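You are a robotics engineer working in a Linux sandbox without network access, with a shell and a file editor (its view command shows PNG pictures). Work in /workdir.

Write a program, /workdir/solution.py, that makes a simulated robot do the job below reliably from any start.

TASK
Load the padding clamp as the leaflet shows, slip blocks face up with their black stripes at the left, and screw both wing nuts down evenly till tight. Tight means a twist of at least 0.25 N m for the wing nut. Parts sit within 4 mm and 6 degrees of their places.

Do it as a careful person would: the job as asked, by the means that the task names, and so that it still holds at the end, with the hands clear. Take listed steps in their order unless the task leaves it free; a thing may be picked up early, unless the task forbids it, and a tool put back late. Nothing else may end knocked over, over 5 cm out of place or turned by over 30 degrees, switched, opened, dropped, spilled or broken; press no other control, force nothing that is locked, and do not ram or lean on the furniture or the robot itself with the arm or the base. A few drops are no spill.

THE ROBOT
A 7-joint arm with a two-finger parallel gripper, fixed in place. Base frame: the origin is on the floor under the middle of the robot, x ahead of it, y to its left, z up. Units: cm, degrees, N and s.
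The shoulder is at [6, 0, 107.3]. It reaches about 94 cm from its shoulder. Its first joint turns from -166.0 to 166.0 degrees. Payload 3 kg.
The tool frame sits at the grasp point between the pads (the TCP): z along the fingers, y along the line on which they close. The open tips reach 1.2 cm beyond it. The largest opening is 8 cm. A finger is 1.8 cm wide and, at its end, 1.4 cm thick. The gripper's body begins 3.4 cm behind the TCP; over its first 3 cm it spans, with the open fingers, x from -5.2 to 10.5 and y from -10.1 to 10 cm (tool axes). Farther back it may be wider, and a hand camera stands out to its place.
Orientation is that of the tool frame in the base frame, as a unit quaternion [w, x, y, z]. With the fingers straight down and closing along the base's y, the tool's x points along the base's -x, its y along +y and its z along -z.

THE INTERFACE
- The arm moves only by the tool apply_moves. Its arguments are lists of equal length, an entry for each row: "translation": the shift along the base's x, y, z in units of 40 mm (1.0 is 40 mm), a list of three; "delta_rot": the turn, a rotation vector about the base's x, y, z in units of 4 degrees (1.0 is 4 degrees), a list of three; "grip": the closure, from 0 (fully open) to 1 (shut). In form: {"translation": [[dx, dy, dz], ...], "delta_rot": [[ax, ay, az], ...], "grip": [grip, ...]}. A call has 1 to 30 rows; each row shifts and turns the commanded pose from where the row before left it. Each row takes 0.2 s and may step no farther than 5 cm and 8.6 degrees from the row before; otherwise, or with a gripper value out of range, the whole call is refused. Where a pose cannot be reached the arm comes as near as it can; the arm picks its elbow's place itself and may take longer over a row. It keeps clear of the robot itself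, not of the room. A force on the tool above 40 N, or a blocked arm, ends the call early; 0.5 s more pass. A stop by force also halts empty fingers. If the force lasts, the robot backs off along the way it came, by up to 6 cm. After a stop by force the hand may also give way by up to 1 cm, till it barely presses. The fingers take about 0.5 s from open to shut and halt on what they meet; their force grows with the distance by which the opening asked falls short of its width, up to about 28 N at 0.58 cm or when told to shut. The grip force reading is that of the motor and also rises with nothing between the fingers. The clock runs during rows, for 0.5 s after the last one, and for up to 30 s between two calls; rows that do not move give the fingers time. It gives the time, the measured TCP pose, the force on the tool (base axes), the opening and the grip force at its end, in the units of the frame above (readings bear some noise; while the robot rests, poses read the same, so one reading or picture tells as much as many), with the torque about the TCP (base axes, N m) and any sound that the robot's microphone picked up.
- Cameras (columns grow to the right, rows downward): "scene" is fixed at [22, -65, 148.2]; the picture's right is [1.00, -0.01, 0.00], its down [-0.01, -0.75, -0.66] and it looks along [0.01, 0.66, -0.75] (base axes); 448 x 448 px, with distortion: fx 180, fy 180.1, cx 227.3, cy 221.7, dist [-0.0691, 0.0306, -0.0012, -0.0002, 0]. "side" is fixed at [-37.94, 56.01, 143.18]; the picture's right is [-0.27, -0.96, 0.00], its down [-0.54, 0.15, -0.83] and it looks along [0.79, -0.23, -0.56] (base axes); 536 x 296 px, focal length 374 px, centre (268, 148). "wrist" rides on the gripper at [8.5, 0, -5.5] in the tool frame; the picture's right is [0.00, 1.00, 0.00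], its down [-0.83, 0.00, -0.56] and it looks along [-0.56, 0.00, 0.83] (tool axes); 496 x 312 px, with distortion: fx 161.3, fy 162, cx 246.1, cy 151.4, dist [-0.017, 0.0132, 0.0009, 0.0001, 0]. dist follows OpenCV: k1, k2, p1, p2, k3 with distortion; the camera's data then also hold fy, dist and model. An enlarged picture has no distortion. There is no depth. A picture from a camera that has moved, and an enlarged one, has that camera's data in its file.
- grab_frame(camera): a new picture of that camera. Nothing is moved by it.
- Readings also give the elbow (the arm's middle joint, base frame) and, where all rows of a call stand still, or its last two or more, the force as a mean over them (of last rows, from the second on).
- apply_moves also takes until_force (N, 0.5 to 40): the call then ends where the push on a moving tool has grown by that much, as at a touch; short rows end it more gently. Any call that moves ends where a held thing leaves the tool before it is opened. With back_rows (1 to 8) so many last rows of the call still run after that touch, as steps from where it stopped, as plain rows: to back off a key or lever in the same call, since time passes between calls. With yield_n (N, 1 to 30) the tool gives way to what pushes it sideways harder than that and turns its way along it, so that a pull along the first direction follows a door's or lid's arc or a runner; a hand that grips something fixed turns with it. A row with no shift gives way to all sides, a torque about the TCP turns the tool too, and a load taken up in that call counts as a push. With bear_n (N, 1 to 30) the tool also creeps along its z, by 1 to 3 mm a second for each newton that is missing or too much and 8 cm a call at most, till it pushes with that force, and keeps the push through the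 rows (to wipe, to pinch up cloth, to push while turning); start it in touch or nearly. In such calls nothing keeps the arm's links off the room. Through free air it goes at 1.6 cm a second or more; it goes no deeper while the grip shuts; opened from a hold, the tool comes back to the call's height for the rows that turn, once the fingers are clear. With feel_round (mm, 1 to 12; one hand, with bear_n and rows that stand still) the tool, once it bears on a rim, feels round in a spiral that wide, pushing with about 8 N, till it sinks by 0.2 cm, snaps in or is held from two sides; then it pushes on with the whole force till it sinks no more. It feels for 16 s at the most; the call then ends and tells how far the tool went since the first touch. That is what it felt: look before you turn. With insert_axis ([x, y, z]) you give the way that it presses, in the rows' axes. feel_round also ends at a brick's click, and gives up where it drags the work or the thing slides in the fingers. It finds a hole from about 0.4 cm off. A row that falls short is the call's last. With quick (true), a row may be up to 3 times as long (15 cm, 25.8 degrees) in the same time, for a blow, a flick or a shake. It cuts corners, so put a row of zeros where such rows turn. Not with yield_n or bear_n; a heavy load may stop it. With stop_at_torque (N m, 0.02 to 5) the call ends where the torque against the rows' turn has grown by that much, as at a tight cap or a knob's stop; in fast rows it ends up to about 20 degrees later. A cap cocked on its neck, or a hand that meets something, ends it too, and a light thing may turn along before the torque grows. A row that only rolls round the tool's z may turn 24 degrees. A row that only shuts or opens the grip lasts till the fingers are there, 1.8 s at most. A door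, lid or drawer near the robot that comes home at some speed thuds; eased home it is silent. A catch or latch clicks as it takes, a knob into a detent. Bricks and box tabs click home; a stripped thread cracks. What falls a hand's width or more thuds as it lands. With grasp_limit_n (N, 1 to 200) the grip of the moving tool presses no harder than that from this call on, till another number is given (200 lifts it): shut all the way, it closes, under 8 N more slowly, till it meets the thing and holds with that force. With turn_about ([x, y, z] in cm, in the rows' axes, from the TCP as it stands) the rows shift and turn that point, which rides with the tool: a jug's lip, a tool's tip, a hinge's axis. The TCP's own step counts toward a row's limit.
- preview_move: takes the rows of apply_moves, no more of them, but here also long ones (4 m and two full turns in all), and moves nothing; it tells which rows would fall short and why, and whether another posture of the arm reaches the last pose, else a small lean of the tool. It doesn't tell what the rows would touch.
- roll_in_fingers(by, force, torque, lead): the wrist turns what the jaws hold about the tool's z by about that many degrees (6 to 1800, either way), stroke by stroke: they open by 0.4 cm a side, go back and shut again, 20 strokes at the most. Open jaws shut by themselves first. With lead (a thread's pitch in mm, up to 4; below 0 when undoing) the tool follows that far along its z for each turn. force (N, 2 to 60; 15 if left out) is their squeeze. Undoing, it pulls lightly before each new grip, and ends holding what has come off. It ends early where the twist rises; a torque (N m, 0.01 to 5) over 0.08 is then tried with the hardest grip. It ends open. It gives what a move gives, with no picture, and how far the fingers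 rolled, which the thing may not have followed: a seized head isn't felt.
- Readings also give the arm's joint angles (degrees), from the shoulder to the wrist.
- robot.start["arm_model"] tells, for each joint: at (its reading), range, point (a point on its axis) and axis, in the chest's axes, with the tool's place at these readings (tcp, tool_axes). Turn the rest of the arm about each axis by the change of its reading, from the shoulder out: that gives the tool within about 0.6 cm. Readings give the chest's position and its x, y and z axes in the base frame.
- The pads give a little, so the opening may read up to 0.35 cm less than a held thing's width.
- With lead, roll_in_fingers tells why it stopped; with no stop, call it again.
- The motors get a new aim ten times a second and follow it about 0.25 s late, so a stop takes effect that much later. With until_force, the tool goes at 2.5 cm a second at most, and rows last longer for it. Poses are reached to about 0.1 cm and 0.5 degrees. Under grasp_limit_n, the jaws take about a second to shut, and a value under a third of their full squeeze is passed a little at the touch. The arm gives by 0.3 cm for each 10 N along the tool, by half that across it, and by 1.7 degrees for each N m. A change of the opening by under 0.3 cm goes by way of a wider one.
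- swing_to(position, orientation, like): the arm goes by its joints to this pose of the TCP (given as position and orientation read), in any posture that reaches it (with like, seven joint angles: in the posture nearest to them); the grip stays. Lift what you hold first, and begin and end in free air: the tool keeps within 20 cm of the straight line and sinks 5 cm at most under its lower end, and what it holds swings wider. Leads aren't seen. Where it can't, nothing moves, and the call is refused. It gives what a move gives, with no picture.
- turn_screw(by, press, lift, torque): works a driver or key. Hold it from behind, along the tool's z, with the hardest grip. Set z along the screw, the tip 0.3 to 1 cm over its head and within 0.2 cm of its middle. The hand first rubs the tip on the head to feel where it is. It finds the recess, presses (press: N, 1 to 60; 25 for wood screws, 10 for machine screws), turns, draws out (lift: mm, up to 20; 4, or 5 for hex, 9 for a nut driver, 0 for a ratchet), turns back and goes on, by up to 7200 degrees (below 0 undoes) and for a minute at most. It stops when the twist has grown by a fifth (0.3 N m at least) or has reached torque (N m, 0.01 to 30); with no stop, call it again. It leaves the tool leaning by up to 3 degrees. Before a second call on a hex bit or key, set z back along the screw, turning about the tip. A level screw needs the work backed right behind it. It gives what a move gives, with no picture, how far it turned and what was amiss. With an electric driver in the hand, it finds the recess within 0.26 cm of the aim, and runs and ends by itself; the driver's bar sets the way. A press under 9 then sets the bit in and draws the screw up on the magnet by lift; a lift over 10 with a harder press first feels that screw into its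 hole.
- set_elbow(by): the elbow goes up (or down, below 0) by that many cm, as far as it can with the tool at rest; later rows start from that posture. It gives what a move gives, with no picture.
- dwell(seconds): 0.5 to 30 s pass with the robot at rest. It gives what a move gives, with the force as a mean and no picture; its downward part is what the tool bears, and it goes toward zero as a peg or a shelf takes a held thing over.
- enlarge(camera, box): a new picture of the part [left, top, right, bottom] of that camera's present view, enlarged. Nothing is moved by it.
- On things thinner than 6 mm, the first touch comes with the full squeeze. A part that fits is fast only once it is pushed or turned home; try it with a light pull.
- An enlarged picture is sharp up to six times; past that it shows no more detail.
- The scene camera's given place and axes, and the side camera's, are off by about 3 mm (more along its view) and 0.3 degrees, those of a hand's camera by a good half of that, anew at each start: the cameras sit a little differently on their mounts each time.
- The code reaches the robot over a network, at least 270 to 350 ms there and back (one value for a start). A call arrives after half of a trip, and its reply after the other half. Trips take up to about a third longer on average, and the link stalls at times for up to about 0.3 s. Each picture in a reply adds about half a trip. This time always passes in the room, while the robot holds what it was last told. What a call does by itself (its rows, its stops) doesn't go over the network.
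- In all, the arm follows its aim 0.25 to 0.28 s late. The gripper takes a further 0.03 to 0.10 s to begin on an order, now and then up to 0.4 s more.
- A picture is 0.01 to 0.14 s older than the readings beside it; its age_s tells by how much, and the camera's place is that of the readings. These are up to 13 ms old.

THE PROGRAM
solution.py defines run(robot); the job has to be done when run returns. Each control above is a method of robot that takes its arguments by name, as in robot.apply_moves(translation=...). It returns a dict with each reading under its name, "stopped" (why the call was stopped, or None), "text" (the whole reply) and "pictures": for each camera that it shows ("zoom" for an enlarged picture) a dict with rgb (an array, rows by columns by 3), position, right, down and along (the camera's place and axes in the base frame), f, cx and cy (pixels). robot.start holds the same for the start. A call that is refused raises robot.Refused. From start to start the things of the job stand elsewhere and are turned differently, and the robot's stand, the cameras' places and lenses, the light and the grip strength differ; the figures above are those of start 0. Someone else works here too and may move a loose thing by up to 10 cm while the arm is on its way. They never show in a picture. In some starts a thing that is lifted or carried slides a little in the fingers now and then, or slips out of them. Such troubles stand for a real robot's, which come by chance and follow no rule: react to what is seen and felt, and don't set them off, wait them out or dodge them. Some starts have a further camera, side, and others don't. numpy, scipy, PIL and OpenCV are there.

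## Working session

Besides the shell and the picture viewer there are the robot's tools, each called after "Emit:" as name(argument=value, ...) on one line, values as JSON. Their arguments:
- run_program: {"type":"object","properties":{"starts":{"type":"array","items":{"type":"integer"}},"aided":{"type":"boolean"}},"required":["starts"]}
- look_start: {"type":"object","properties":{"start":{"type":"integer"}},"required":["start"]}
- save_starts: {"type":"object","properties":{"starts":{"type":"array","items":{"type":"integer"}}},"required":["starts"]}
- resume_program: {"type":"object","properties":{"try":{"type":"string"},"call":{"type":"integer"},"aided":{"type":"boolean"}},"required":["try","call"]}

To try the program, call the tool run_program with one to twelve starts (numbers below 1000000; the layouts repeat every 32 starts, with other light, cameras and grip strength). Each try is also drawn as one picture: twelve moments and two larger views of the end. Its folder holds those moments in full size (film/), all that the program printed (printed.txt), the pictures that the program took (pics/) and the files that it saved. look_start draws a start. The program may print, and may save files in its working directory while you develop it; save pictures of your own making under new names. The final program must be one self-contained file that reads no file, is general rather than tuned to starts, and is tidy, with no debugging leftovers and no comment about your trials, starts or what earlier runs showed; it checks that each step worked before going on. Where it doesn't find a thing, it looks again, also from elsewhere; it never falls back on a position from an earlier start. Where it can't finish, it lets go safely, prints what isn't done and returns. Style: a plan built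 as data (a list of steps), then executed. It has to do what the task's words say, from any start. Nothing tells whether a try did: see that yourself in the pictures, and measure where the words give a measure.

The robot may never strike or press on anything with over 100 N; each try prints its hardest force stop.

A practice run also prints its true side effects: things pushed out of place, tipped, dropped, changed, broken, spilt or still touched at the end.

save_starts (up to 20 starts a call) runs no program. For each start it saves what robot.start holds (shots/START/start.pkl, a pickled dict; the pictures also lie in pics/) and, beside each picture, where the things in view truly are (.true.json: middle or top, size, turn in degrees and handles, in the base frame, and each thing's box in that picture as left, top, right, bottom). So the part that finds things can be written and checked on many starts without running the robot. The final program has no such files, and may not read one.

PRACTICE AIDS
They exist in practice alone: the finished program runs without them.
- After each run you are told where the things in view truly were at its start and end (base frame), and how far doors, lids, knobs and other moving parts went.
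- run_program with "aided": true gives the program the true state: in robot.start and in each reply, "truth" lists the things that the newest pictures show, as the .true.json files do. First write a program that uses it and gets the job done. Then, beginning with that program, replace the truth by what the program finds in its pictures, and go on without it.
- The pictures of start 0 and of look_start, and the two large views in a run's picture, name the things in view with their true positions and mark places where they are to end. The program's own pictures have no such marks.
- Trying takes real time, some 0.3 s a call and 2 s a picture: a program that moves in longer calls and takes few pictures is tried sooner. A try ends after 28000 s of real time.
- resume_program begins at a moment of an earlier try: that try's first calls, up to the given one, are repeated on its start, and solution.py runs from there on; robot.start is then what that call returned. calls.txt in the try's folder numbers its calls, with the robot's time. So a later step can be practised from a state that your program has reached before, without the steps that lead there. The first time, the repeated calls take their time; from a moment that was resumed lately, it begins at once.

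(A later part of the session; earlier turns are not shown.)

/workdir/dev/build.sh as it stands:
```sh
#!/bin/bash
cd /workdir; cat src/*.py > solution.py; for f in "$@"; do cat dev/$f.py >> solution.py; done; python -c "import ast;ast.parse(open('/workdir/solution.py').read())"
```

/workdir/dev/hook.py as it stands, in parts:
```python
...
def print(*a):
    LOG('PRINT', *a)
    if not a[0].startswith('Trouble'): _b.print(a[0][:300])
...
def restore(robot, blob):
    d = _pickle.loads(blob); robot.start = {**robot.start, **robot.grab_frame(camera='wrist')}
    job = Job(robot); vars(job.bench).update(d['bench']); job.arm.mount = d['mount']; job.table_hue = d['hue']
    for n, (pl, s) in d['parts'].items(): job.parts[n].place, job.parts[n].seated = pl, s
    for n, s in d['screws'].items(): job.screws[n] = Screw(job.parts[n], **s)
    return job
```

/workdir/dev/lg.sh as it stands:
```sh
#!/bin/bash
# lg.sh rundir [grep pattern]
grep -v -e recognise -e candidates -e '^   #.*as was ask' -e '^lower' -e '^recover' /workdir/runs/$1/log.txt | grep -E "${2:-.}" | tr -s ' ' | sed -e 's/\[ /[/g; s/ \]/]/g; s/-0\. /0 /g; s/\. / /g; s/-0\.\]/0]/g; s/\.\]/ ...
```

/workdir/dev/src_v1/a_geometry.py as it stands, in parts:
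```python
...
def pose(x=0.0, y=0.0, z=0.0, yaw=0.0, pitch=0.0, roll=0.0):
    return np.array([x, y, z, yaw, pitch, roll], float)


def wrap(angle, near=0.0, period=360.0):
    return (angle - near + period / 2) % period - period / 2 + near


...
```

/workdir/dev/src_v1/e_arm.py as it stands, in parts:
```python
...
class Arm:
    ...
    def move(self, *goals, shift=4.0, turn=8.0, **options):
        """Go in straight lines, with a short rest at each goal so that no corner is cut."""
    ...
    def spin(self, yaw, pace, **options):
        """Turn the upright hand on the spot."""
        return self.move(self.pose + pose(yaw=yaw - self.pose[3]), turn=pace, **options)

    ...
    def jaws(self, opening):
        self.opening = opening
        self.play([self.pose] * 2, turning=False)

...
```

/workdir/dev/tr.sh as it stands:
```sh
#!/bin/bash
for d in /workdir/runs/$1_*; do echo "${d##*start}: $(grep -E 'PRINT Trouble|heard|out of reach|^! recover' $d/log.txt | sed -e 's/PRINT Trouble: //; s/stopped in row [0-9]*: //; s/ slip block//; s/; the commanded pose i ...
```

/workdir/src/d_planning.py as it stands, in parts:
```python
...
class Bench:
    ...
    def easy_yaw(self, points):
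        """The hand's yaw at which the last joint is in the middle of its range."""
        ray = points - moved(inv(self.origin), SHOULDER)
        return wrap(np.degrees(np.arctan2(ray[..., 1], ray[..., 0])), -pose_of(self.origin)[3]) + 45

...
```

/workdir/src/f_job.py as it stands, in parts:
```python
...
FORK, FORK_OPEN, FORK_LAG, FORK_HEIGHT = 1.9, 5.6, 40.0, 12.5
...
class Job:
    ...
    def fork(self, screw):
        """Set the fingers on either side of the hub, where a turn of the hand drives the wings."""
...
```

View /workdir/pics/v.png

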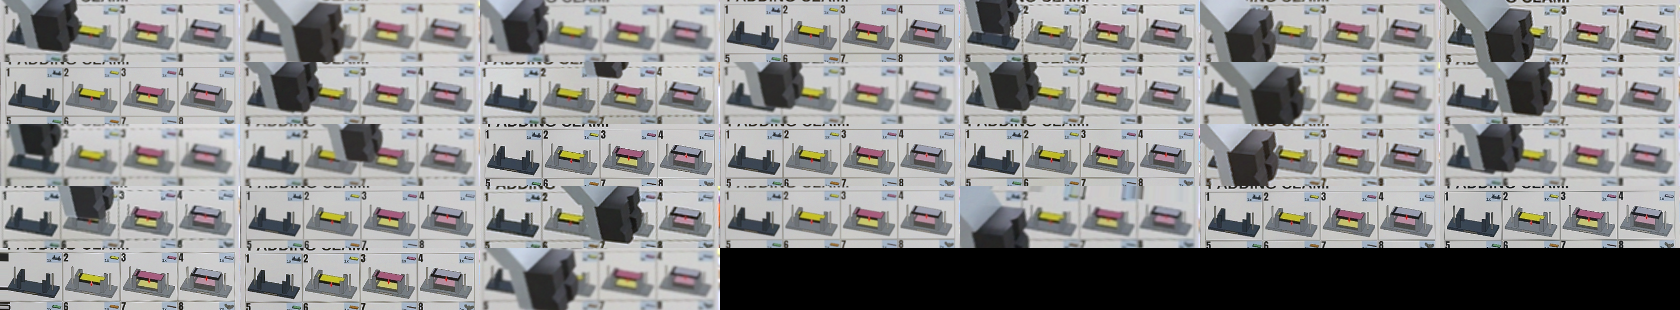

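Emit:
run_program(starts=[80,81,82,86,88,89,91,92,93,94,111,122])

```text
start 80: the program ran to its end; ended at 895 s after 379 calls; force stops 0; side effects: none; picture: runs/042_start80/film.png
truly, at the start (base frame, cm): yellow slip block middle [26.1, 59.4, 76.8], turned -48.0 degrees; pink slip block middle [18.8, 53.5, 76.8], turned 135.0 degrees; white slip block middle [59.4, 10.5, 76.8], turned 167.0 degrees; green slip block middle [60.5, 26.6, 76.8], turned -46.0 degrees; plywood pressing board middle [77.7, 26.7, 76.8], turned -41.0 degrees; brown clamp bar middle [42.6, 27.1, 76.7], turned -59.0 degrees; wing nut middle [36.0, 71.8, 77.0], turned -85.0 degrees; wing nut middle [25.9, 72.9, 77.0], turned -55.0 degrees
truly, at the end (base frame, cm): yellow slip block middle [44.0, 41.3, 78.3], turned -45.0 degrees; pink slip block middle [44.0, 41.2, 79.9], turned -45.0 degrees; white slip block middle [43.9, 41.3, 81.5], turned -45.0 degrees; green slip block middle [43.9, 41.0, 83.1], turned -45.0 degrees; plywood pressing board middle [43.9, 41.1, 84.7], turned -45.0 degrees; brown clamp bar middle [43.9, 41.0, 86.2], turned -45.0 degrees; wing nut middle [37.1, 48.1, 87.9], turned -21.0 degrees; wing nut middle [50.9, 34.2, 88.0], turned -83.0 degrees; leaflet middle [55.4, 52.9, 89.3], turned -45.0 degrees; padding clamp middle [44.0, 41.1, 81.9], turned -45.0 degrees; red wrapped booklet pack middle [66.8, 67.3, 98.1], turned 135.0 degrees; red wrapped booklet pack middle [66.8, 67.5, 94.7], turned 135.0 degrees
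The clamp is loaded and both wing nuts are tight.

start 81: the program ran to its end; ended at 1100 s after 457 calls; force stops 0; side effects: none; picture: runs/042_start81/film.png
truly, at the start (base frame, cm): yellow slip block middle [64.7, 29.8, 76.8], turned -76.0 degrees; pink slip block middle [55.2, 30.6, 76.8], turned -81.0 degrees; white slip block middle [55.6, -19.5, 76.8], turned 73.0 degrees; green slip block middle [65.4, -14.7, 76.8], turned -92.0 degrees; plywood pressing board middle [76.7, -28.8, 76.8], turned 11.0 degrees; brown clamp bar middle [56.2, 4.8, 76.7], turned -96.0 degrees; wing nut middle [76.4, 34.6, 77.0], turned -151.0 degrees; wing nut middle [84.8, 37.2, 77.0], turned 16.0 degrees; padding clamp middle [65.2, 8.0, 81.9], turned -90.0 degrees; leaflet middle [82.1, 8.0, 89.3], turned -90.0 degrees
truly, at the end (base frame, cm): yellow slip block middle [65.1, 8.0, 78.3], turned -90.0 degrees; pink slip block middle [65.3, 8.0, 79.9], turned -90.0 degrees; white slip block middle [65.2, 8.0, 81.5], turned -90.0 degrees; green slip block middle [65.2, 8.0, 83.1], turned -90.0 degrees; plywood pressing board middle [65.2, 8.1, 84.7], turned 90.0 degrees; brown clamp bar middle [65.2, 8.0, 86.2], turned -90.0 degrees; wing nut middle [65.2, -1.8, 88.0], turned -9.0 degrees; wing nut middle [65.2, 17.8, 88.0], turned -50.0 degrees; padding clamp middle [65.2, 8.0, 81.9], turned -90.0 degrees; leaflet middle [82.1, 8.0, 89.3], turned -90.0 degrees; red wrapped booklet pack middle [99.8, 10.4, 98.1], turned 90.0 degrees; red wrapped booklet pack middle [100.0, 10.5, 94.7], turned 90.0 degrees
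The clamp is loaded and both wing nuts are tight.

start 82: the program ran to its end; ended at 909 s after 381 calls; force stops 0; side effects: none; picture: runs/042_start82/film.png
truly, at the start (base frame, cm): yellow slip block middle [16.1, 61.0, 76.8], turned 149.0 degrees; pink slip block middle [15.6, 47.2, 76.8], turned -46.0 degrees; white slip block middle [51.1, 14.5, 76.8], turned -42.0 degrees; green slip block middle [53.8, 25.7, 76.8], turned -58.0 degrees; plywood pressing board middle [70.8, 19.4, 76.8], turned -141.0 degrees; brown clamp bar middle [34.1, 27.8, 76.7], turned -35.0 degrees; wing nut middle [26.9, 69.2, 77.0], turned 45.0 degrees; wing nut middle [15.7, 75.5, 77.0], turned 122.0 degrees; padding clamp middle [36.9, 41.2, 81.9], turned -45.0 degrees; leaflet middle [48.8, 53.1, 89.3], turned -45.0 degrees; red wrapped booklet pack middle [59.7, 67.3, 98.1], turned 135.0 degrees; red wrapped booklet pack middle [59.8, 67.5, 94.7], turned 135.0 degrees; red wrapped booklet pack middle [59.5, 67.4, 91.3], turned 133.0 degrees
truly, at the end (base frame, cm): yellow slip block middle [36.9, 41.2, 78.3], turned -45.0 degrees; pink slip block middle [36.7, 41.2, 79.9], turned -45.0 degrees; white slip block middle [36.8, 41.2, 81.5], turned -45.0 degrees; green slip block middle [37.0, 41.1, 83.1], turned -45.0 degrees; plywood pressing board middle [37.0, 41.1, 84.7], turned 135.0 degrees; brown clamp bar middle [36.8, 41.2, 86.2], turned -45.0 degrees; wing nut middle [30.0, 48.1, 88.0], turned -2.0 degrees; wing nut middle [43.8, 34.2, 88.0], turned -142.0 degrees; padding clamp middle [36.9, 41.2, 81.9], turned -45.0 degrees; leaflet middle [48.8, 53.1, 89.3], turned -45.0 degrees; red wrapped booklet pack middle [59.7, 67.3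, 98.1], turned 135.0 degrees; red wrapped booklet pack middle [59.8, 67.5, 94.7], turned 135.0 degrees
The clamp is loaded and both wing nuts are tight.

start 86: the program ran to its end; ended at 952 s after 421 calls; force stops 0; side effects: none; picture: runs/042_start86/film.png
truly, at the start (base frame, cm): yellow slip block middle [24.9, 71.1, 76.8], turned -137.0 degrees; pink slip block middle [30.6, 51.8, 76.8], turned -48.0 degrees; white slip block middle [65.3, 14.5, 76.8], turned -50.0 degrees; green slip block middle [69.6, 22.3, 76.8], turned -47.0 degrees; plywood pressing board middle [81.2, 24.8, 76.8], turned -41.0 degrees; brown clamp bar middle [42.9, 34.3, 76.7], turned -47.0 degrees; wing nut middle [32.0, 64.2, 77.0], turned 27.0 degrees; wing nut middle [41.0, 80.6, 77.0], turned 75.0 degrees
truly, at the end (base frame, cm): yellow slip block middle [51.0, 41.1, 78.3], turned -45.0 degrees; pink slip block middle [51.0, 41.1, 79.9], turned -45.0 degrees; white slip block middle [51.2, 41.1, 81.5], turned -45.0 degrees; green slip block middle [51.2, 41.1, 83.1], turned -45.0 degrees; plywood pressing board middle [50.9, 41.1, 84.7], turned -45.0 degrees; brown clamp bar middle [50.9, 41.1, 86.2], turned -45.0 degrees; wing nut middle [58.0, 34.2, 88.0], turned 98.0 degrees; wing nut middle [44.1, 48.1, 88.0], turned -111.0 degrees; padding clamp middle [51.0, 41.1, 81.9], turned -45.0 degrees; leaflet middle [63.0, 53.1, 89.3], turned -45.0 degrees; red wrapped booklet pack middle [73.9, 67.3, 98.1], turned 135.0 degrees; red wrapped booklet pack middle [73.9, 67.5, 94.7], turned 135.0 degrees
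The clamp is loaded and both wing nuts are tight.

start 88: the program ran to its end; ended at 955 s after 391 calls; force stops 0; side effects: none; picture: runs/042_start88/film.png
truly, at the start (base frame, cm): yellow slip block middle [33.4, 57.4, 76.8], turned -52.0 degrees; pink slip block middle [26.4, 49.8, 76.8], turned -40.0 degrees; white slip block middle [58.6, 17.6, 76.8], turned 110.0 degrees; green slip block middle [66.4, 26.0, 76.8], turned -50.0 degrees; plywood pressing board middle [81.4, 27.8, 76.8], turned 131.0 degrees; brown clamp bar middle [43.2, 32.3, 76.7], turned -45.0 degrees; wing nut middle [46.2, 72.3, 77.0], turned 67.0 degrees; wing nut middle [32.2, 71.3, 77.0], turned -48.0 degrees
truly, at the end (base frame, cm): yellow slip block middle [51.1, 41.3, 78.3], turned -45.0 degrees; pink slip block middle [51.1, 41.1, 79.9], turned -45.0 degrees; white slip block middle [51.1, 41.1, 81.5], turned -45.0 degrees; green slip block middle [51.1, 41.1, 83.1], turned -45.0 degrees; plywood pressing board middle [51.0, 41.2, 84.7], turned 135.0 degrees; brown clamp bar middle [51.0, 41.2, 86.2], turned -45.0 degrees; wing nut middle [44.1, 48.1, 88.0], turned 109.0 degrees; wing nut middle [58.0, 34.2, 88.0], turned -65.0 degrees; padding clamp middle [51.1, 41.1, 81.9], turned -45.0 degrees; leaflet middle [63.0, 53.1, 89.3], turned -45.0 degrees; red wrapped booklet pack middle [73.9, 67.3, 98.1], turned 135.0 degrees; red wrapped booklet pack middle [73.9, 67.5, 94.7], turned 135.0 degrees
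The clamp is loaded and both wing nuts are tight.

start 89: the program ran to its end; ended at 977 s after 412 calls; force stops 0; side effects: none; picture: runs/042_start89/film.png
truly, at the start (base frame, cm): yellow slip block middle [17.5, 68.0, 76.8], turned -43.0 degrees; pink slip block middle [10.2, 63.3, 76.8], turned -50.0 degrees; white slip block middle [44.7, 26.1, 76.8], turned -44.0 degrees; green slip block middle [54.2, 28.0, 76.8], turned -36.0 degrees; plywood pressing board middle [65.5, 34.0, 76.8], turned -53.0 degrees; brown clamp bar middle [31.0, 41.8, 76.7], turned -45.0 degrees; wing nut middle [21.8, 76.5, 77.0], turned -134.0 degrees; wing nut middle [27.8, 80.2, 77.0], turned -96.0 degrees; padding clamp middle [36.9, 48.2, 81.9], turned -45.0 degrees; leaflet middle [47.3, 60.9, 89.3], turned -46.0 degrees
truly, at the end (base frame, cm): yellow slip block middle [37.0, 48.3, 78.3], turned -45.0 degrees; pink slip block middle [37.0, 48.3, 79.9], turned -45.0 degrees; white slip block middle [36.9, 48.0, 81.5], turned -45.0 degrees; green slip block middle [37.0, 48.3, 83.1], turned -45.0 degrees; plywood pressing board middle [37.0, 48.1, 84.7], turned -45.0 degrees; brown clamp bar middle [36.9, 48.3, 86.2], turned -45.0 degrees; wing nut middle [43.8, 41.3, 88.0], turned 131.0 degrees; wing nut middle [30.0, 55.1, 87.9], turned -14.0 degrees; leaflet middle [47.3, 60.9, 89.3], turned -46.0 degrees; padding clamp middle [36.9, 48.2, 81.9], turned -45.0 degrees; red wrapped booklet pack middle [59.7, 74.4, 98.1], turned 135.0 degrees; red wrapped booklet pack middle [59.8, 74.5, 94.7], turned 135.0 degrees
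The clamp is loaded and both wing nuts are tight.

start 91: the program ran to its end; ended at 1045 s after 460 calls; force stops 0; side effects: none; picture: runs/042_start91/film.png
truly, at the start (base frame, cm): yellow slip block middle [22.2, 58.4, 76.8], turned -61.0 degrees; pink slip block middle [13.6, 53.5, 76.8], turned 137.0 degrees; white slip block middle [52.1, 18.2, 76.8], turned 167.0 degrees; green slip block middle [55.7, 29.4, 76.8], turned -46.0 degrees; plywood pressing board middle [70.3, 25.0, 76.8], turned 30.0 degrees; brown clamp bar middle [34.5, 35.7, 76.7], turned -38.0 degrees; wing nut middle [33.7, 74.2, 77.0], turned 25.0 degrees; wing nut middle [28.2, 78.9, 77.0], turned 167.0 degrees
truly, at the end (base frame, cm): yellow slip block middle [40.5, 44.8, 78.3], turned -45.0 degrees; pink slip block middle [40.5, 44.6, 79.9], turned -45.0 degrees; white slip block middle [40.5, 44.7, 81.5], turned -45.0 degrees; green slip block middle [40.5, 44.6, 83.1], turned -44.0 degrees; plywood pressing board middle [40.4, 44.6, 84.7], turned -45.0 degrees; brown clamp bar middle [40.5, 44.6, 86.2], turned 135.0 degrees; wing nut middle [33.5, 51.6, 87.9], turned 77.0 degrees; wing nut middle [47.4, 37.7, 88.0], turned -93.0 degrees; padding clamp middle [40.4, 44.7, 81.9], turned -45.0 degrees; leaflet middle [52.4, 56.6, 89.3], turned -45.0 degrees; red wrapped booklet pack middle [63.3, 70.8, 98.1], turned 135.0 degrees; red wrapped booklet pack middle [63.3, 71.0, 94.7], turned 135.0 degrees
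The clamp is loaded and both wing nuts are tight.

start 92: the program ran to its end; ended at 878 s after 383 calls; force stops 0; side effects: none; picture: runs/042_start92/film.png
truly, at the start (base frame, cm): yellow slip block middle [31.7, 62.1, 76.8], turned -43.0 degrees; pink slip block middle [21.5, 56.8, 76.8], turned -43.0 degrees; white slip block middle [52.5, 23.5, 76.8], turned 142.0 degrees; green slip block middle [65.0, 27.7, 76.8], turned -48.0 degrees; plywood pressing board middle [79.0, 22.7, 76.8], turned -124.0 degrees; brown clamp bar middle [36.2, 37.8, 76.7], turned -59.0 degrees; wing nut middle [41.6, 76.7, 77.0], turned 160.0 degrees; wing nut middle [27.7, 75.5, 77.0], turned -33.0 degrees; padding clamp middle [47.5, 44.7, 81.9], turned -45.0 degrees; leaflet middle [59.4, 56.6, 89.3], turned -45.0 degrees
truly, at the end (base frame, cm): yellow slip block middle [47.6, 44.8, 78.3], turned -45.0 degrees; pink slip block middle [47.5, 44.8, 79.9], turned -45.0 degrees; white slip block middle [47.6, 44.8, 81.5], turned -45.0 degrees; green slip block middle [47.7, 44.7, 83.1], turned -45.0 degrees; plywood pressing board middle [47.4, 44.6, 84.7], turned -45.0 degrees; brown clamp bar middle [47.4, 44.8, 86.2], turned -45.0 degrees; wing nut middle [40.6, 51.6, 87.9], turned -111.0 degrees; wing nut middle [54.4, 37.7, 88.0], turned 104.0 degrees; padding clamp middle [47.5, 44.7, 81.9], turned -45.0 degrees; leaflet middle [59.4, 56.6, 89.3], turned -45.0 degrees; red wrapped booklet pack middle [70.3, 70.8, 98.1], turned 135.0 degrees; red wrapped booklet pack middle [70.4, 71.0, 94.7], turned 135.0 degrees
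The clamp is loaded and both wing nuts are tight.

start 93: the program ran to its end; ended at 975 s after 425 calls; force stops 0; side effects: none; picture: runs/042_start93/film.png
truly, at the start (base frame, cm): yellow slip block middle [29.8, 55.3, 76.8], turned -54.0 degrees; pink slip block middle [21.6, 49.2, 76.8], turned -34.0 degrees; white slip block middle [56.7, 13.6, 76.8], turned -41.0 degrees; green slip block middle [63.0, 20.5, 76.8], turned -50.0 degrees; plywood pressing board middle [78.2, 14.8, 76.8], turned -166.0 degrees; brown clamp bar middle [42.2, 28.8, 76.7], turned -38.0 degrees; wing nut middle [32.0, 63.6, 77.0], turned 128.0 degrees; wing nut middle [40.9, 74.0, 77.0], turned -143.0 degrees; padding clamp middle [47.5, 37.6, 81.9], turned -45.0 degrees; leaflet middle [56.5, 51.4, 89.3], turned -44.0 degrees; red wrapped booklet pack middle [70.3, 63.8, 98.1], turned 135.0 degrees; red wrapped booklet pack middle [70.4, 63.9, 94.7], turned 135.0 degrees
truly, at the end (base frame, cm): yellow slip block middle [47.5, 37.8, 78.3], turned -45.0 degrees; pink slip block middle [47.4, 37.5, 79.9], turned -45.0 degrees; white slip block middle [47.5, 37.6, 81.5], turned -45.0 degrees; green slip block middle [47.6, 37.5, 83.1], turned -45.0 degrees; plywood pressing board middle [47.5, 37.6, 84.7], turned 135.0 degrees; brown clamp bar middle [47.4, 37.6, 86.2], turned -45.0 degrees; wing nut middle [54.4, 30.7, 88.0], turned -97.0 degrees; wing nut middle [40.6, 44.5, 87.9], turned -118.0 degrees; leaflet middle [56.5, 51.4, 89.3], turned -44.0 degrees; padding clamp middle [47.5, 37.6, 81.9], turned -45.0 degrees; red wrapped booklet pack middle [70.3, 63.8, 98.1], turned 135.0 degrees; red wrapped booklet pack middle [70.4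, 63.9, 94.7], turned 135.0 degrees
The clamp is loaded and both wing nuts are tight.

start 94: the program ran to its end; ended at 896 s after 381 calls; force stops 0; side effects: none; picture: runs/042_start94/film.png
truly, at the start (base frame, cm): yellow slip block middle [28.1, 56.0, 76.8], turned -38.0 degrees; pink slip block middle [24.4, 44.5, 76.8], turned -39.0 degrees; white slip block middle [61.7, 11.2, 76.8], turned -39.0 degrees; green slip block middle [65.7, 20.9, 76.8], turned -40.0 degrees; plywood pressing board middle [77.4, 25.7, 76.8], turned 95.0 degrees; brown clamp bar middle [42.2, 25.4, 76.7], turned -33.0 degrees; wing nut middle [41.8, 67.4, 77.0], turned 132.0 degrees; wing nut middle [34.7, 67.2, 77.0], turned 69.0 degrees
truly, at the end (base frame, cm): yellow slip block middle [47.6, 37.7, 78.3], turned -45.0 degrees; pink slip block middle [47.6, 37.7, 79.9], turned -45.0 degrees; white slip block middle [47.5, 37.7, 81.5], turned -45.0 degrees; green slip block middle [47.6, 37.6, 83.1], turned -45.0 degrees; plywood pressing board middle [47.5, 37.4, 84.7], turned 135.0 degrees; brown clamp bar middle [47.6, 37.5, 86.2], turned -45.0 degrees; wing nut middle [40.6, 44.5, 88.0], turned -105.0 degrees; wing nut middle [54.4, 30.7, 88.0], turned -173.0 degrees; padding clamp middle [47.5, 37.6, 81.9], turned -45.0 degrees; leaflet middle [59.4, 49.5, 89.3], turned -45.0 degrees; red wrapped booklet pack middle [70.3, 63.8, 98.1], turned 135.0 degrees; red wrapped booklet pack middle [70.4, 63.9, 94.7], turned 135.0 degrees
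The clamp is loaded and both wing nuts are tight.

start 111: the program ran to its end; ended at 1011 s after 444 calls; force stops 0; side effects: none; picture: runs/042_start111/film.png
truly, at the start (base frame, cm): yellow slip block middle [11.1, 69.1, 76.8], turned -17.0 degrees; pink slip block middle [10.0, 51.8, 76.8], turned -49.0 degrees; white slip block middle [48.8, 16.0, 76.8], turned 149.0 degrees; green slip block middle [53.4, 24.4, 76.8], turned -43.0 degrees; plywood pressing board middle [67.8, 23.8, 76.8], turned -50.0 degrees; brown clamp bar middle [31.7, 32.5, 76.7], turned -47.0 degrees; wing nut middle [26.7, 75.0, 77.0], turned -117.0 degrees; wing nut middle [24.7, 65.9, 77.0], turned 58.0 degrees; padding clamp middle [36.9, 41.2, 81.9], turned -45.0 degrees; leaflet middle [48.8, 53.1, 89.3], turned -45.0 degrees
truly, at the end (base frame, cm): yellow slip block middle [36.8, 41.3, 78.3], turned -45.0 degrees; pink slip block middle [37.0, 41.2, 79.9], turned -45.0 degrees; white slip block middle [36.9, 40.9, 81.5], turned -45.0 degrees; green slip block middle [37.0, 41.1, 83.1], turned -45.0 degrees; plywood pressing board middle [37.0, 41.1, 84.7], turned -45.0 degrees; brown clamp bar middle [36.9, 41.1, 86.2], turned -45.0 degrees; wing nut middle [30.0, 48.1, 88.0], turned -16.0 degrees; wing nut middle [43.8, 34.2, 88.0], turned -150.0 degrees; leaflet middle [48.8, 53.1, 89.3], turned -45.0 degrees; padding clamp middle [36.9, 41.1, 81.9], turned -45.0 degrees; red wrapped booklet pack middle [59.7, 67.3, 98.1], turned 135.0 degrees; red wrapped booklet pack middle [59.8, 67.5, 94.7], turned 135.0 degrees
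The clamp is loaded and both wing nuts are tight.

start 122: the program ran to its end; ended at 1126 s after 479 calls; force stops 0; side effects: none; picture: runs/042_start122/film.png
truly, at the start (base frame, cm): yellow slip block middle [36.9, 61.9, 76.8], turned -43.0 degrees; pink slip block middle [28.3, 54.9, 76.8], turned -45.0 degrees; white slip block middle [62.5, 21.2, 76.8], turned -35.0 degrees; green slip block middle [69.7, 28.0, 76.8], turned -37.0 degrees; plywood pressing board middle [87.2, 20.7, 76.8], turned -137.0 degrees; brown clamp bar middle [45.0, 38.7, 76.7], turned -48.0 degrees; wing nut middle [42.3, 70.8, 77.0], turned 85.0 degrees; wing nut middle [28.2, 69.3, 77.0], turned -165.0 degrees
truly, at the end (base frame, cm): yellow slip block middle [54.5, 44.6, 78.3], turned -45.0 degrees; pink slip block middle [54.6, 44.6, 79.9], turned -45.0 degrees; white slip block middle [54.6, 44.6, 81.5], turned -45.0 degrees; green slip block middle [54.6, 44.7, 83.1], turned -45.0 degrees; plywood pressing board middle [54.7, 44.7, 84.7], turned 135.0 degrees; brown clamp bar middle [54.5, 44.6, 86.2], turned -45.0 degrees; wing nut middle [47.7, 51.6, 88.0], turned 64.0 degrees; wing nut middle [61.5, 37.7, 88.0], turned -119.0 degrees; padding clamp middle [54.6, 44.7, 81.9], turned -45.0 degrees; leaflet middle [66.5, 56.6, 89.3], turned -45.0 degrees; red wrapped booklet pack middle [77.4, 70.8, 98.1], turned 135.0 degrees; red wrapped booklet pack middle [77.4, 71.0, 94.7], turned 135.0 degrees
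The clamp is loaded and both wing nuts are tight.
```

```bash
cd /workdir; dev/tr.sh 042; for d in runs/042_*; do echo "${d##*start}: $(grep -E '^pull_up.*True' $d/log.txt | grep -o '([-0-9.]*,' | tr -d '(,' | tr '\n' ' ') $(grep -E '^stroke.*True' $d/log.txt | grep -o 'turned.*' | sed 's/turned //; s/ True//' | tr '\n' ';')"; done; dev/lg.sh 042_start93 '^stroke|^pull' | sed 's/\[.*j3 [-0-9.]*//' | tail -14; ls runs/042_start93; cat runs/042_start93/printed.txt | cut -c1-300
```

```text
111:  2 the held thing left the tool now the measured one;
122:  1 the fingers met something above the pink; 1 the held thing left the tool now the measured one;
80: 
81:  1 the yellow has slid too far in the fingers; 1 the left wing nut is no longer where it was;
82: 
86: 
88:  1 the clamp bar is no longer where it was;
89: 
91:  1 the held thing left the tool now the measured one;
92: 
93: 
94: 
111: 0.9 1.03  2268 drag 0.27;2335 drag 0.47;
122: 1.2 0.88  2424 drag 0.38;2319 drag 0.32;
80: 0.63 1.19  2285 drag 0.15;2337 drag 0.85;
81: 1.15 0.79  2322 drag 0.37;2261 drag 0.23;
82: 0.85 0.75  2322 drag 0.29;2259 drag 0.26;
86: 0.84 1.09  2280 drag 0.25;2328 drag 0.43;
88: 0.95 0.87  2289 drag 0.22;2264 drag 0.21;
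89: 0.79 1.25  2351 drag 0.21;2337 drag 0.53;
91: 0.71 1.15  2301 drag 0.17;2333 drag 0.38;
92: 0.78 0.91  2277 drag 0.16;2332 drag 0.44;
93: 0.8 1.14  2279 drag 0.16;2337 drag 0.44;
94: 0.81 1.04  2280 drag 0.24;2323 drag 0.45;
stroke #338 t761  right wing nut turned 1845 drag 0.04 False
stroke #345 t786  right wing nut turned 2024 drag 0.04 False
stroke #354 t816  left wing nut turned 2040 drag 0.01 False
stroke #361 t840  left wing nut turned 2219 drag 0.12 False
stroke #370 t871  right wing nut turned 2204 drag 0.12 False
pull_up #380 t890  (0.16, False)
pull_up #384 t899  (0.8, True)
stroke #385 t900  right wing nut turned 2279 drag 0.16 True
pull_up #397 t922  (0.23, False)
pull_up #405 t940  (0.37, False)
stroke #406 t942  left wing nut turned 2303 drag 0.37 False
pull_up #416 t957  (0.44, False)
pull_up #423 t969  (1.14, True)
stroke #424 t971  left wing nut turned 2337 drag 0.44 True
calls.txt
film
film.png
log.txt
pics
printed.txt
snap.pkl
solution.py
views.pkl
The clamp is loaded and both wing nuts are tight.
```

View /workdir/runs/042_start93/film.png

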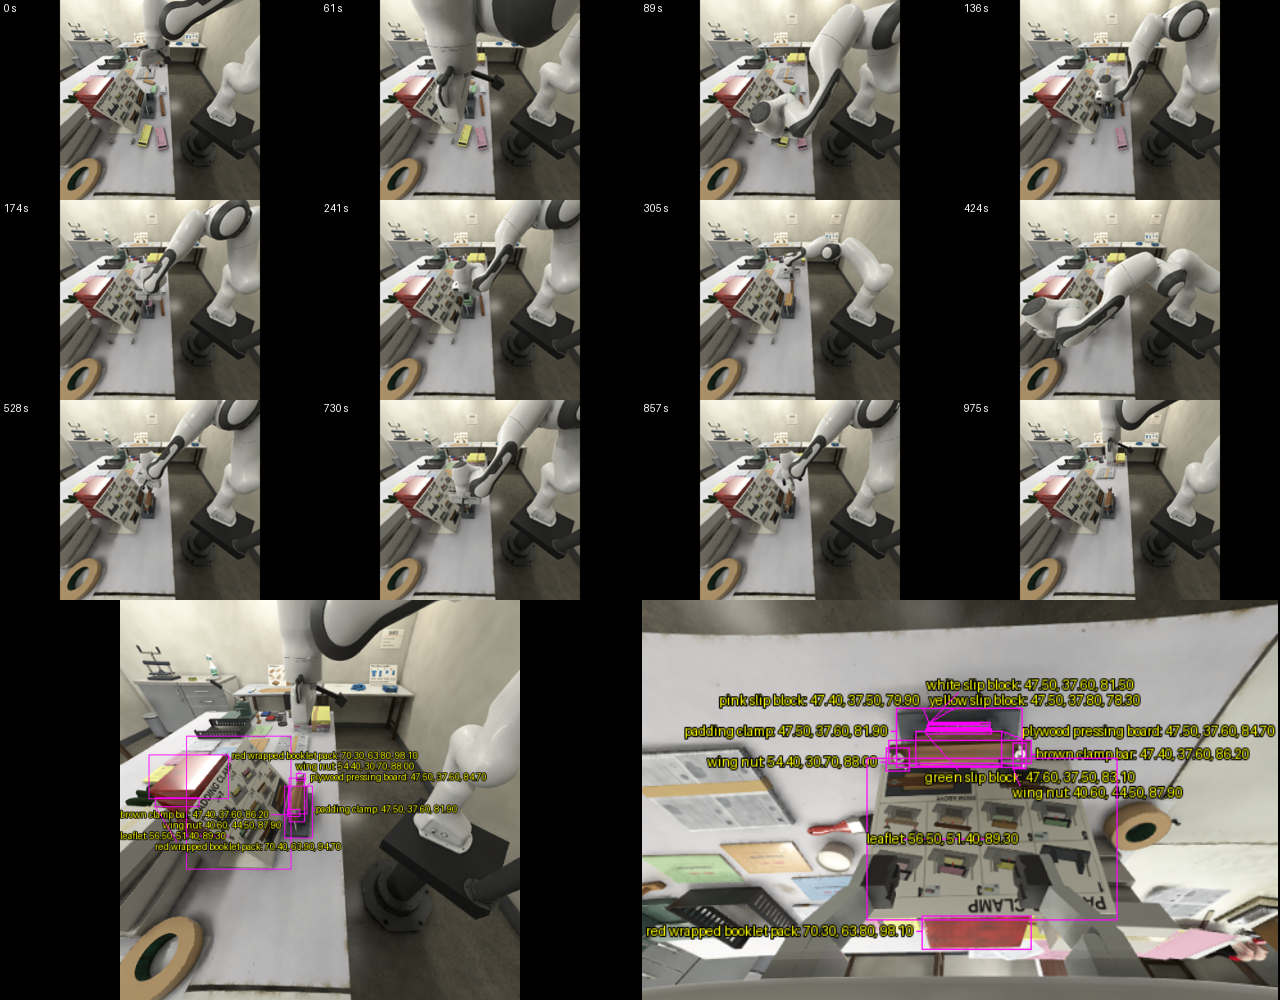

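```bash
cd /workdir; cat dev/x4.py dev/res.py; grep -v '^  ' runs/038_start17/log.txt | cut -c1-260 | head -8; cat runs/038_start17/printed.txt | cut -c1-400 | head; dev/lg.sh 042_start81 | grep -B6 -A4 'slid too far' | head -14
```

```text
def _run(robot):
    job = restore(robot, _STATE); arm = job.arm
    for s in job.screws.values():
        job.fork(s); out = []
        arm.spin(arm.pose[3] + 70, 2, stop_at_torque=0.1)
        for k in range(14):
            out.append((round(arm.pose[3] - s.wings), arm.reading['ft_torque'][2])); arm.spin(arm.pose[3] + 2, 2.5)
        LOG('undo', out); arm.jaws(FORK_OPEN)
import sys,pickle,glob
S=pickle.load(open(glob.glob('/workdir/runs/%s/snap.pkl'%sys.argv[1])[0],'rb')); n=max(k for k in S if k<=int(sys.argv[2]))
open('/workdir/dev/state.py','w').write('_STATE = %r\n'%S[n]); print(sorted(S),n)
undo [(44, -0.16), (45, -0.22), (47, -0.24), (49, -0.27), (52, -0.2), (54, -0.2), (55, -0.22), (57, -0.18), (59, -0.21), (62, -0.2), (63, -0.17), (65, -0.24), (67, -0.19), (69, -0.21)]
Traceback (most recent call last):
<run_path>.Trouble: the hand finds no way

PRINT CRASH   ~~~~~~~~~~^^^^^^
<run_path>.Trouble: the hand finds no way

end 21 1003.1 cpu 0
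CRASH
hover v19 yellow q 0.98 [-21.76 -0.42 0 14.08] d [0.08 0.06 0 -0.06] 
pick #39 t98 [-22.96 -0.77 1.72 14.09 20.11 -0.04] w 5.36 j3 15.8 ([0.2, -0.3, 1.1], 43.3)
gauge v20 yellow q 0.94 [-0.03 0.03 13.39 -0.24 0.14 0.45] d [-0.01 0.01 -0.02 -0.03 0.3 0.34] 
insert/check_clamp v21 padding clamp q 0.93 [0.02 0.06 0 -0.08] d [0.02 0.06 0 -0.08] 
gauge v22 yellow q 0.97 [-0.09 -0.06 13.05 0.46 3.84 0.19] d [-0.08 0 -0.36 0.14 3.7 0.14] 
insert/check_clamp v23 padding clamp q 0.91 [0.03 0.02 0 -0.14] d [0.03 0.02 0 -0.14] 
! insert #50 the yellow has slid too far in the fingers
PRINT Trouble: the yellow has slid too far in the fingers
put_down #57 t149 [-26.34 0.69 8.05 -0.01 16.02 -0.56] w 7.99 j3 12.6 ([-0.5, -0.6, -0.2], 0.1)
recover/follow_clamp v24 padding clamp q 0.95 [-0.04 0.03 0 0] d [-0.04 0.03 0 0] 
check_seat v25 yellow q 0.04 [-0.37 0.01 1.8 -0.33 0.2 -0.05] d [-0.37 0.01 0.2 -0.33 0.2 -0.05] 
G yellow [0.63 0 1.7 -180 16 0] w5.4 c0.3 True
```

```bash
cd /workdir; cat > dev/x4.py <<'EOF'
def _run(robot):
    job = restore(robot, _STATE); arm = job.arm
    for s in job.screws.values():
        st = job.fork(s); w = wrap(s.wings, st[3], 180)
        for sign, stop in ((-1, 0.4), (1, 9)):
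            out = []; arm.spin(w + sign * 28, 2)
            for k in range(22):
                arm.spin(arm.pose[3] + sign, 2.5); t = robot.dwell(seconds=0.5)['ft_torque'][2]
                out.append('%.0f:%.2f' % (arm.pose[3] - w, t))
                if t > stop: break
            _b.print(s.nut.name, sign, ' '.join(out))
        arm.jaws(FORK_OPEN)
EOF
python dev/res.py 042_start93 425; dev/build.sh spy hook state x4
```

```text
[0, 4, 14, 32, 62, 81, 100, 119, 137, 167, 197, 230, 424] 424
```

Emit:
resume_program(try="042_start93", call=424)

```text
start 93: the program ran to its end; ended at 1016 s after 30 calls; force stops 0; side effects: wing nut is still touched; picture: runs/043_start93/film.png
truly, at the start (base frame, cm): yellow slip block middle [29.8, 55.3, 76.8], turned -54.0 degrees; pink slip block middle [21.6, 49.2, 76.8], turned -34.0 degrees; white slip block middle [56.7, 13.6, 76.8], turned -41.0 degrees; green slip block middle [63.0, 20.5, 76.8], turned -50.0 degrees; plywood pressing board middle [78.2, 14.8, 76.8], turned -166.0 degrees; brown clamp bar middle [42.2, 28.8, 76.7], turned -38.0 degrees; wing nut middle [32.0, 63.6, 77.0], turned 128.0 degrees; wing nut middle [40.9, 74.0, 77.0], turned -143.0 degrees; padding clamp middle [47.5, 37.6, 81.9], turned -45.0 degrees; leaflet middle [56.5, 51.4, 89.3], turned -44.0 degrees; red wrapped booklet pack middle [70.3, 63.8, 98.1], turned 135.0 degrees; red wrapped booklet pack middle [70.4, 63.9, 94.7], turned 135.0 degrees
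truly, at the end (base frame, cm): yellow slip block middle [47.5, 37.8, 78.3], turned -45.0 degrees; pink slip block middle [47.4, 37.5, 79.9], turned -45.0 degrees; white slip block middle [47.5, 37.6, 81.5], turned -45.0 degrees; green slip block middle [47.6, 37.5, 83.1], turned -45.0 degrees; plywood pressing board middle [47.5, 37.6, 84.7], turned 135.0 degrees; brown clamp bar middle [47.4, 37.6, 86.2], turned -45.0 degrees; wing nut middle [54.4, 30.7, 88.0], turned -97.0 degrees; wing nut middle [40.6, 44.5, 87.9], turned -118.0 degrees; padding clamp middle [47.5, 37.6, 81.9], turned -45.0 degrees; leaflet middle [56.5, 51.4, 89.3], turned -44.0 degrees; paste brush middle [87.7, 32.5, 76.8], turned 143.0 degrees; glue bottle middle [86.3, 48.1, 84.7], turned 155.0 degrees; red wrapped booklet pack middle [70.1, 63.9, 91.3], turned 133.0 degrees; red wrapped booklet pack middle [70.0, 64.1, 87.9], turned 135.0 degrees; red wrapped booklet pack middle [70.0, 64.0, 84.5], turned 132.0 degrees; red wrapped booklet pack middle [70.4, 63.9, 94.7], turned 135.0 degrees
right wing nut -1 -29:-0.02 -30:0.02 -31:-0.01 -32:-0.01 -33:-0.01 -34:0.00 -35:0.12 -35:0.20 -36:0.30 -37:0.35 -38:0.42
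CRASH
```

```bash
cd /workdir; tail -4 runs/043_start93/log.txt | cut -c1-200; grep 'reach' runs/043_start93/log.txt | cut -c1-200; python - <<'EOF'
p='/workdir/dev/x4.py'; s=open(p).read()
s=s.replace("st = job.fork(s); w = wrap(s.wings, st[3], 180)","st = job.fork(s); w = wrap(s.wings, job.bench.easy_yaw(st[:3]), 180); arm.jaws(FORK_OPEN); arm.spin(w, 20); arm.jaws(FORK)")
open(p,'w').write(s)
EOF
dev/build.sh spy hook state x4
```

```text
    raise Trouble('the arm fell short')
<run_path>.Trouble: the arm fell short

end 30 1016.1 cpu 0
```

Emit:
resume_program(try="042_start93", call=424)

```text
start 93: the program ran to its end; ended at 1025 s after 35 calls; force stops 0; side effects: wing nut is still touched; picture: runs/044_start93/film.png
truly, at the start (base frame, cm): yellow slip block middle [29.8, 55.3, 76.8], turned -54.0 degrees; pink slip block middle [21.6, 49.2, 76.8], turned -34.0 degrees; white slip block middle [56.7, 13.6, 76.8], turned -41.0 degrees; green slip block middle [63.0, 20.5, 76.8], turned -50.0 degrees; plywood pressing board middle [78.2, 14.8, 76.8], turned -166.0 degrees; brown clamp bar middle [42.2, 28.8, 76.7], turned -38.0 degrees; wing nut middle [32.0, 63.6, 77.0], turned 128.0 degrees; wing nut middle [40.9, 74.0, 77.0], turned -143.0 degrees; padding clamp middle [47.5, 37.6, 81.9], turned -45.0 degrees; leaflet middle [56.5, 51.4, 89.3], turned -44.0 degrees; red wrapped booklet pack middle [70.3, 63.8, 98.1], turned 135.0 degrees; red wrapped booklet pack middle [70.4, 63.9, 94.7], turned 135.0 degrees
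truly, at the end (base frame, cm): yellow slip block middle [47.5, 37.8, 78.3], turned -45.0 degrees; pink slip block middle [47.4, 37.5, 79.9], turned -45.0 degrees; white slip block middle [47.5, 37.6, 81.5], turned -45.0 degrees; green slip block middle [47.6, 37.5, 83.1], turned -45.0 degrees; plywood pressing board middle [47.5, 37.6, 84.7], turned 135.0 degrees; brown clamp bar middle [47.4, 37.6, 86.2], turned -45.0 degrees; wing nut middle [54.4, 30.7, 88.0], turned -97.0 degrees; wing nut middle [40.6, 44.5, 87.9], turned -118.0 degrees; padding clamp middle [47.5, 37.6, 81.9], turned -45.0 degrees; leaflet middle [56.5, 51.4, 89.3], turned -44.0 degrees; paste brush middle [87.7, 32.5, 76.8], turned 143.0 degrees; glue bottle middle [86.3, 48.1, 84.7], turned 155.0 degrees; red wrapped booklet pack middle [70.1, 63.9, 91.3], turned 133.0 degrees; red wrapped booklet pack middle [70.0, 64.1, 87.9], turned 135.0 degrees; red wrapped booklet pack middle [70.0, 64.0, 84.5], turned 132.0 degrees; red wrapped booklet pack middle [70.4, 63.9, 94.7], turned 135.0 degrees
right wing nut -1 -29:0.03 -30:-0.01 -31:-0.02 -32:0.01 -33:0.02 -34:0.03 -35:0.10 -35:0.16 -36:0.25 -37:0.33 -38:0.38 -39:0.50
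CRASH
```

```bash
cd /workdir; grep '#' runs/044_start93/log.txt | head -3| cut -c1-100; python - <<'EOF'
p='/workdir/dev/x4.py'; s=open(p).read()
s=s.replace("arm.spin(w + sign * 28, 2)","[arm.spin(w + sign * 30, 2, stop_at_torque=2) for _ in range(2)]")
open(p,'w').write(s)
EOF
dev/build.sh spy hook state x4
```

```text
   #35 stopped in row 7: the held thing left the tool; the commanded pose is   [-1.5, 1.5, 0.6]
```

Emit:
resume_program(try="042_start93", call=424)

```text
start 93: the program ran to its end; ended at 1195 s after 147 calls; force stops 0; side effects: none; picture: runs/045_start93/film.png
truly, at the start (base frame, cm): yellow slip block middle [29.8, 55.3, 76.8], turned -54.0 degrees; pink slip block middle [21.6, 49.2, 76.8], turned -34.0 degrees; white slip block middle [56.7, 13.6, 76.8], turned -41.0 degrees; green slip block middle [63.0, 20.5, 76.8], turned -50.0 degrees; plywood pressing board middle [78.2, 14.8, 76.8], turned -166.0 degrees; brown clamp bar middle [42.2, 28.8, 76.7], turned -38.0 degrees; wing nut middle [32.0, 63.6, 77.0], turned 128.0 degrees; wing nut middle [40.9, 74.0, 77.0], turned -143.0 degrees; padding clamp middle [47.5, 37.6, 81.9], turned -45.0 degrees; leaflet middle [56.5, 51.4, 89.3], turned -44.0 degrees; red wrapped booklet pack middle [70.3, 63.8, 98.1], turned 135.0 degrees; red wrapped booklet pack middle [70.4, 63.9, 94.7], turned 135.0 degrees
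truly, at the end (base frame, cm): pink slip block middle [47.4, 37.5, 79.9], turned -45.0 degrees; white slip block middle [47.5, 37.6, 81.5], turned -45.0 degrees; green slip block middle [47.6, 37.5, 83.1], turned -45.0 degrees; plywood pressing board middle [47.6, 37.6, 84.7], turned 135.0 degrees; brown clamp bar middle [47.4, 37.6, 86.2], turned -45.0 degrees; wing nut middle [40.6, 44.5, 88.0], turned -115.0 degrees; padding clamp middle [47.5, 37.6, 81.9], turned -45.0 degrees; leaflet middle [56.5, 51.4, 89.3], turned -44.0 degrees; red wrapped booklet pack middle [70.0, 64.1, 87.9], turned 135.0 degrees; red wrapped booklet pack middle [70.1, 63.9, 91.3], turned 133.0 degrees; red wrapped booklet pack middle [70.0, 64.0, 84.5], turned 132.0 degrees; red wrapped booklet pack middle [70.4, 63.9, 94.7], turned 135.0 degrees; red wrapped booklet pack middle [70.3, 64.0, 81.1], turned 132.0 degrees; red wrapped booklet pack middle [70.3, 63.8, 98.1], turned 135.0 degrees; red wrapped booklet pack middle [70.1, 64.0, 77.7], turned 133.0 degrees; white booklet parcel middle [52.1, 85.8, 97.7], turned 131.0 degrees
right wing nut -1 -31:0.02 -32:0.01 -33:0.03 -34:0.09 -35:0.10 -35:0.22 -36:0.32 -37:0.36 -38:0.45
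right wing nut 1 31:0.00 32:-0.01 33:-0.04 34:0.00 35:0.03 36:-0.03 37:0.00 38:0.01 39:-0.01 40:-0.01 41:-0.01 42:-0.02 43:-0.04 44:-0.06 45:-0.12 46:-0.11 47:-0.15 48:-0.17 48:-0.16 50:-0.16 51:-0.21 52:-0.17
left wing nut -1 -31:0.02 -31:0.05 -33:0.13 -34:0.22 -34:0.32 -35:0.43
left wing nut 1 31:-0.03 32:-0.02 33:0.01 34:0.02 35:-0.02 36:-0.01 37:-0.02 38:0.02 39:-0.01 40:-0.02 41:0.01 42:0.01 43:0.04 44:0.01 45:0.00 46:-0.01 47:-0.07 47:-0.11 49:-0.17 49:-0.17 50:-0.17 51:-0.22
```

```bash
cd /workdir; cat > dev/x4.py <<'EOF'
def _run(robot):
    job = restore(robot, _STATE); arm = job.arm
    for s, side, tq in zip(job.screws.values(), (0, 90), (0.8, 0.5)):
        st = job.fork(s); w = wrap(s.wings, job.bench.easy_yaw(st[:3]), 180); arm.jaws(FORK_OPEN); arm.spin(wrap(w + 5 + side, job.bench.easy_yaw(st[:3]), 180), 20)
        arm.reading = robot.roll_in_fingers(by=180, force=25, torque=tq, lead=1.25); _b.print(arm.reading['text'][:260].replace('\n', ' '), arm.reading['stopped'])
        arm.jaws(FORK_OPEN); arm.move(pose(*st[:3], w), turn=8); arm.jaws(FORK)
        out = []; [arm.spin(w + 34, 2, stop_at_torque=2) for _ in range(2)]
        for k in range(20):
            arm.spin(arm.pose[3] + 1, 2.5); t = robot.dwell(seconds=0.5)['ft_torque'][2]
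            out.append('%.0f:%.2f' % (arm.pose[3] - w, t))
        _b.print(s.nut.name, ' '.join(out))
        arm.jaws(FORK_OPEN)
EOF
dev/build.sh spy hook state x4
```

```text
(no output)
```

Emit:
resume_program(try="042_start93", call=424)

```text
start 93: the program ran to its end; ended at 1168 s after 109 calls; force stops 0; side effects: none; picture: runs/046_start93/film.png
truly, at the start (base frame, cm): yellow slip block middle [29.8, 55.3, 76.8], turned -54.0 degrees; pink slip block middle [21.6, 49.2, 76.8], turned -34.0 degrees; white slip block middle [56.7, 13.6, 76.8], turned -41.0 degrees; green slip block middle [63.0, 20.5, 76.8], turned -50.0 degrees; plywood pressing board middle [78.2, 14.8, 76.8], turned -166.0 degrees; brown clamp bar middle [42.2, 28.8, 76.7], turned -38.0 degrees; wing nut middle [32.0, 63.6, 77.0], turned 128.0 degrees; wing nut middle [40.9, 74.0, 77.0], turned -143.0 degrees; padding clamp middle [47.5, 37.6, 81.9], turned -45.0 degrees; leaflet middle [56.5, 51.4, 89.3], turned -44.0 degrees; red wrapped booklet pack middle [70.3, 63.8, 98.1], turned 135.0 degrees; red wrapped booklet pack middle [70.4, 63.9, 94.7], turned 135.0 degrees
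truly, at the end (base frame, cm): pink slip block middle [47.3, 37.4, 79.9], turned -47.0 degrees; white slip block middle [47.4, 37.5, 81.5], turned -47.0 degrees; green slip block middle [47.5, 37.4, 83.1], turned -47.0 degrees; plywood pressing board middle [47.4, 37.5, 84.7], turned 133.0 degrees; brown clamp bar middle [47.2, 37.5, 86.2], turned -47.0 degrees; wing nut middle [40.7, 44.7, 88.0], turned -114.0 degrees; padding clamp middle [47.4, 37.5, 81.9], turned -47.0 degrees; leaflet middle [56.5, 51.4, 89.3], turned -44.0 degrees; red wrapped booklet pack middle [70.0, 64.1, 87.9], turned 135.0 degrees; red wrapped booklet pack middle [70.1, 63.9, 91.3], turned 133.0 degrees; red wrapped booklet pack middle [70.0, 64.0, 84.5], turned 132.0 degrees; red wrapped booklet pack middle [70.4, 63.9, 94.7], turned 135.0 degrees; red wrapped booklet pack middle [70.3, 64.0, 81.1], turned 132.0 degrees; red wrapped booklet pack middle [70.3, 63.8, 98.1], turned 135.0 degrees; red wrapped booklet pack middle [70.1, 64.0, 77.7], turned 133.0 degrees; white booklet parcel middle [52.1, 85.8, 97.7], turned 131.0 degrees
time_s: 1000.0 position: [54.41, 30.66, 88.57] orientation: [0.0, -0.387, 0.922, 0.001] wrist_force: [1.2, 0.3, -0.6] mean force: [0.01, -0.05, 0.19] ft_torque: [0.0, -0.04, -0.02] gripper_width: 2.78 finger_force: 0.1 joint angles: [20.7, 19.8, 11.6, 122.4, - the twist at the wrist rose to the torque asked for
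right wing nut 35:0.00 36:0.02 37:0.00 38:-0.02 39:-0.05 40:-0.01 41:-0.04 42:-0.01 43:-0.01 44:-0.03 45:-0.11 46:-0.10 46:-0.21 48:-0.18 48:-0.22 50:-0.16 50:-0.14 52:-0.18 53:-0.15 53:-0.17
time_s: 1102.3 position: [40.64, 44.42, 88.23] orientation: [0.005, -0.652, 0.759, 0.003] wrist_force: [-0.2, -0.3, 0.1] mean force: [0.06, 0.03, 0.11] ft_torque: [0.08, 0.0, 0.07] gripper_width: 1.61 finger_force: 21.0 joint angles: [28.5, 20.0, 23.3, 124.8,  the grip shut on nothing
left wing nut 35:-0.04 36:0.01 37:-0.04 38:-0.01 39:0.03 40:0.00 41:-0.02 42:0.00 43:-0.02 44:-0.05 45:-0.07 46:-0.11 47:-0.17 48:-0.14 49:-0.25 50:-0.24 51:-0.23 52:-0.26 53:-0.25 54:-0.26
```

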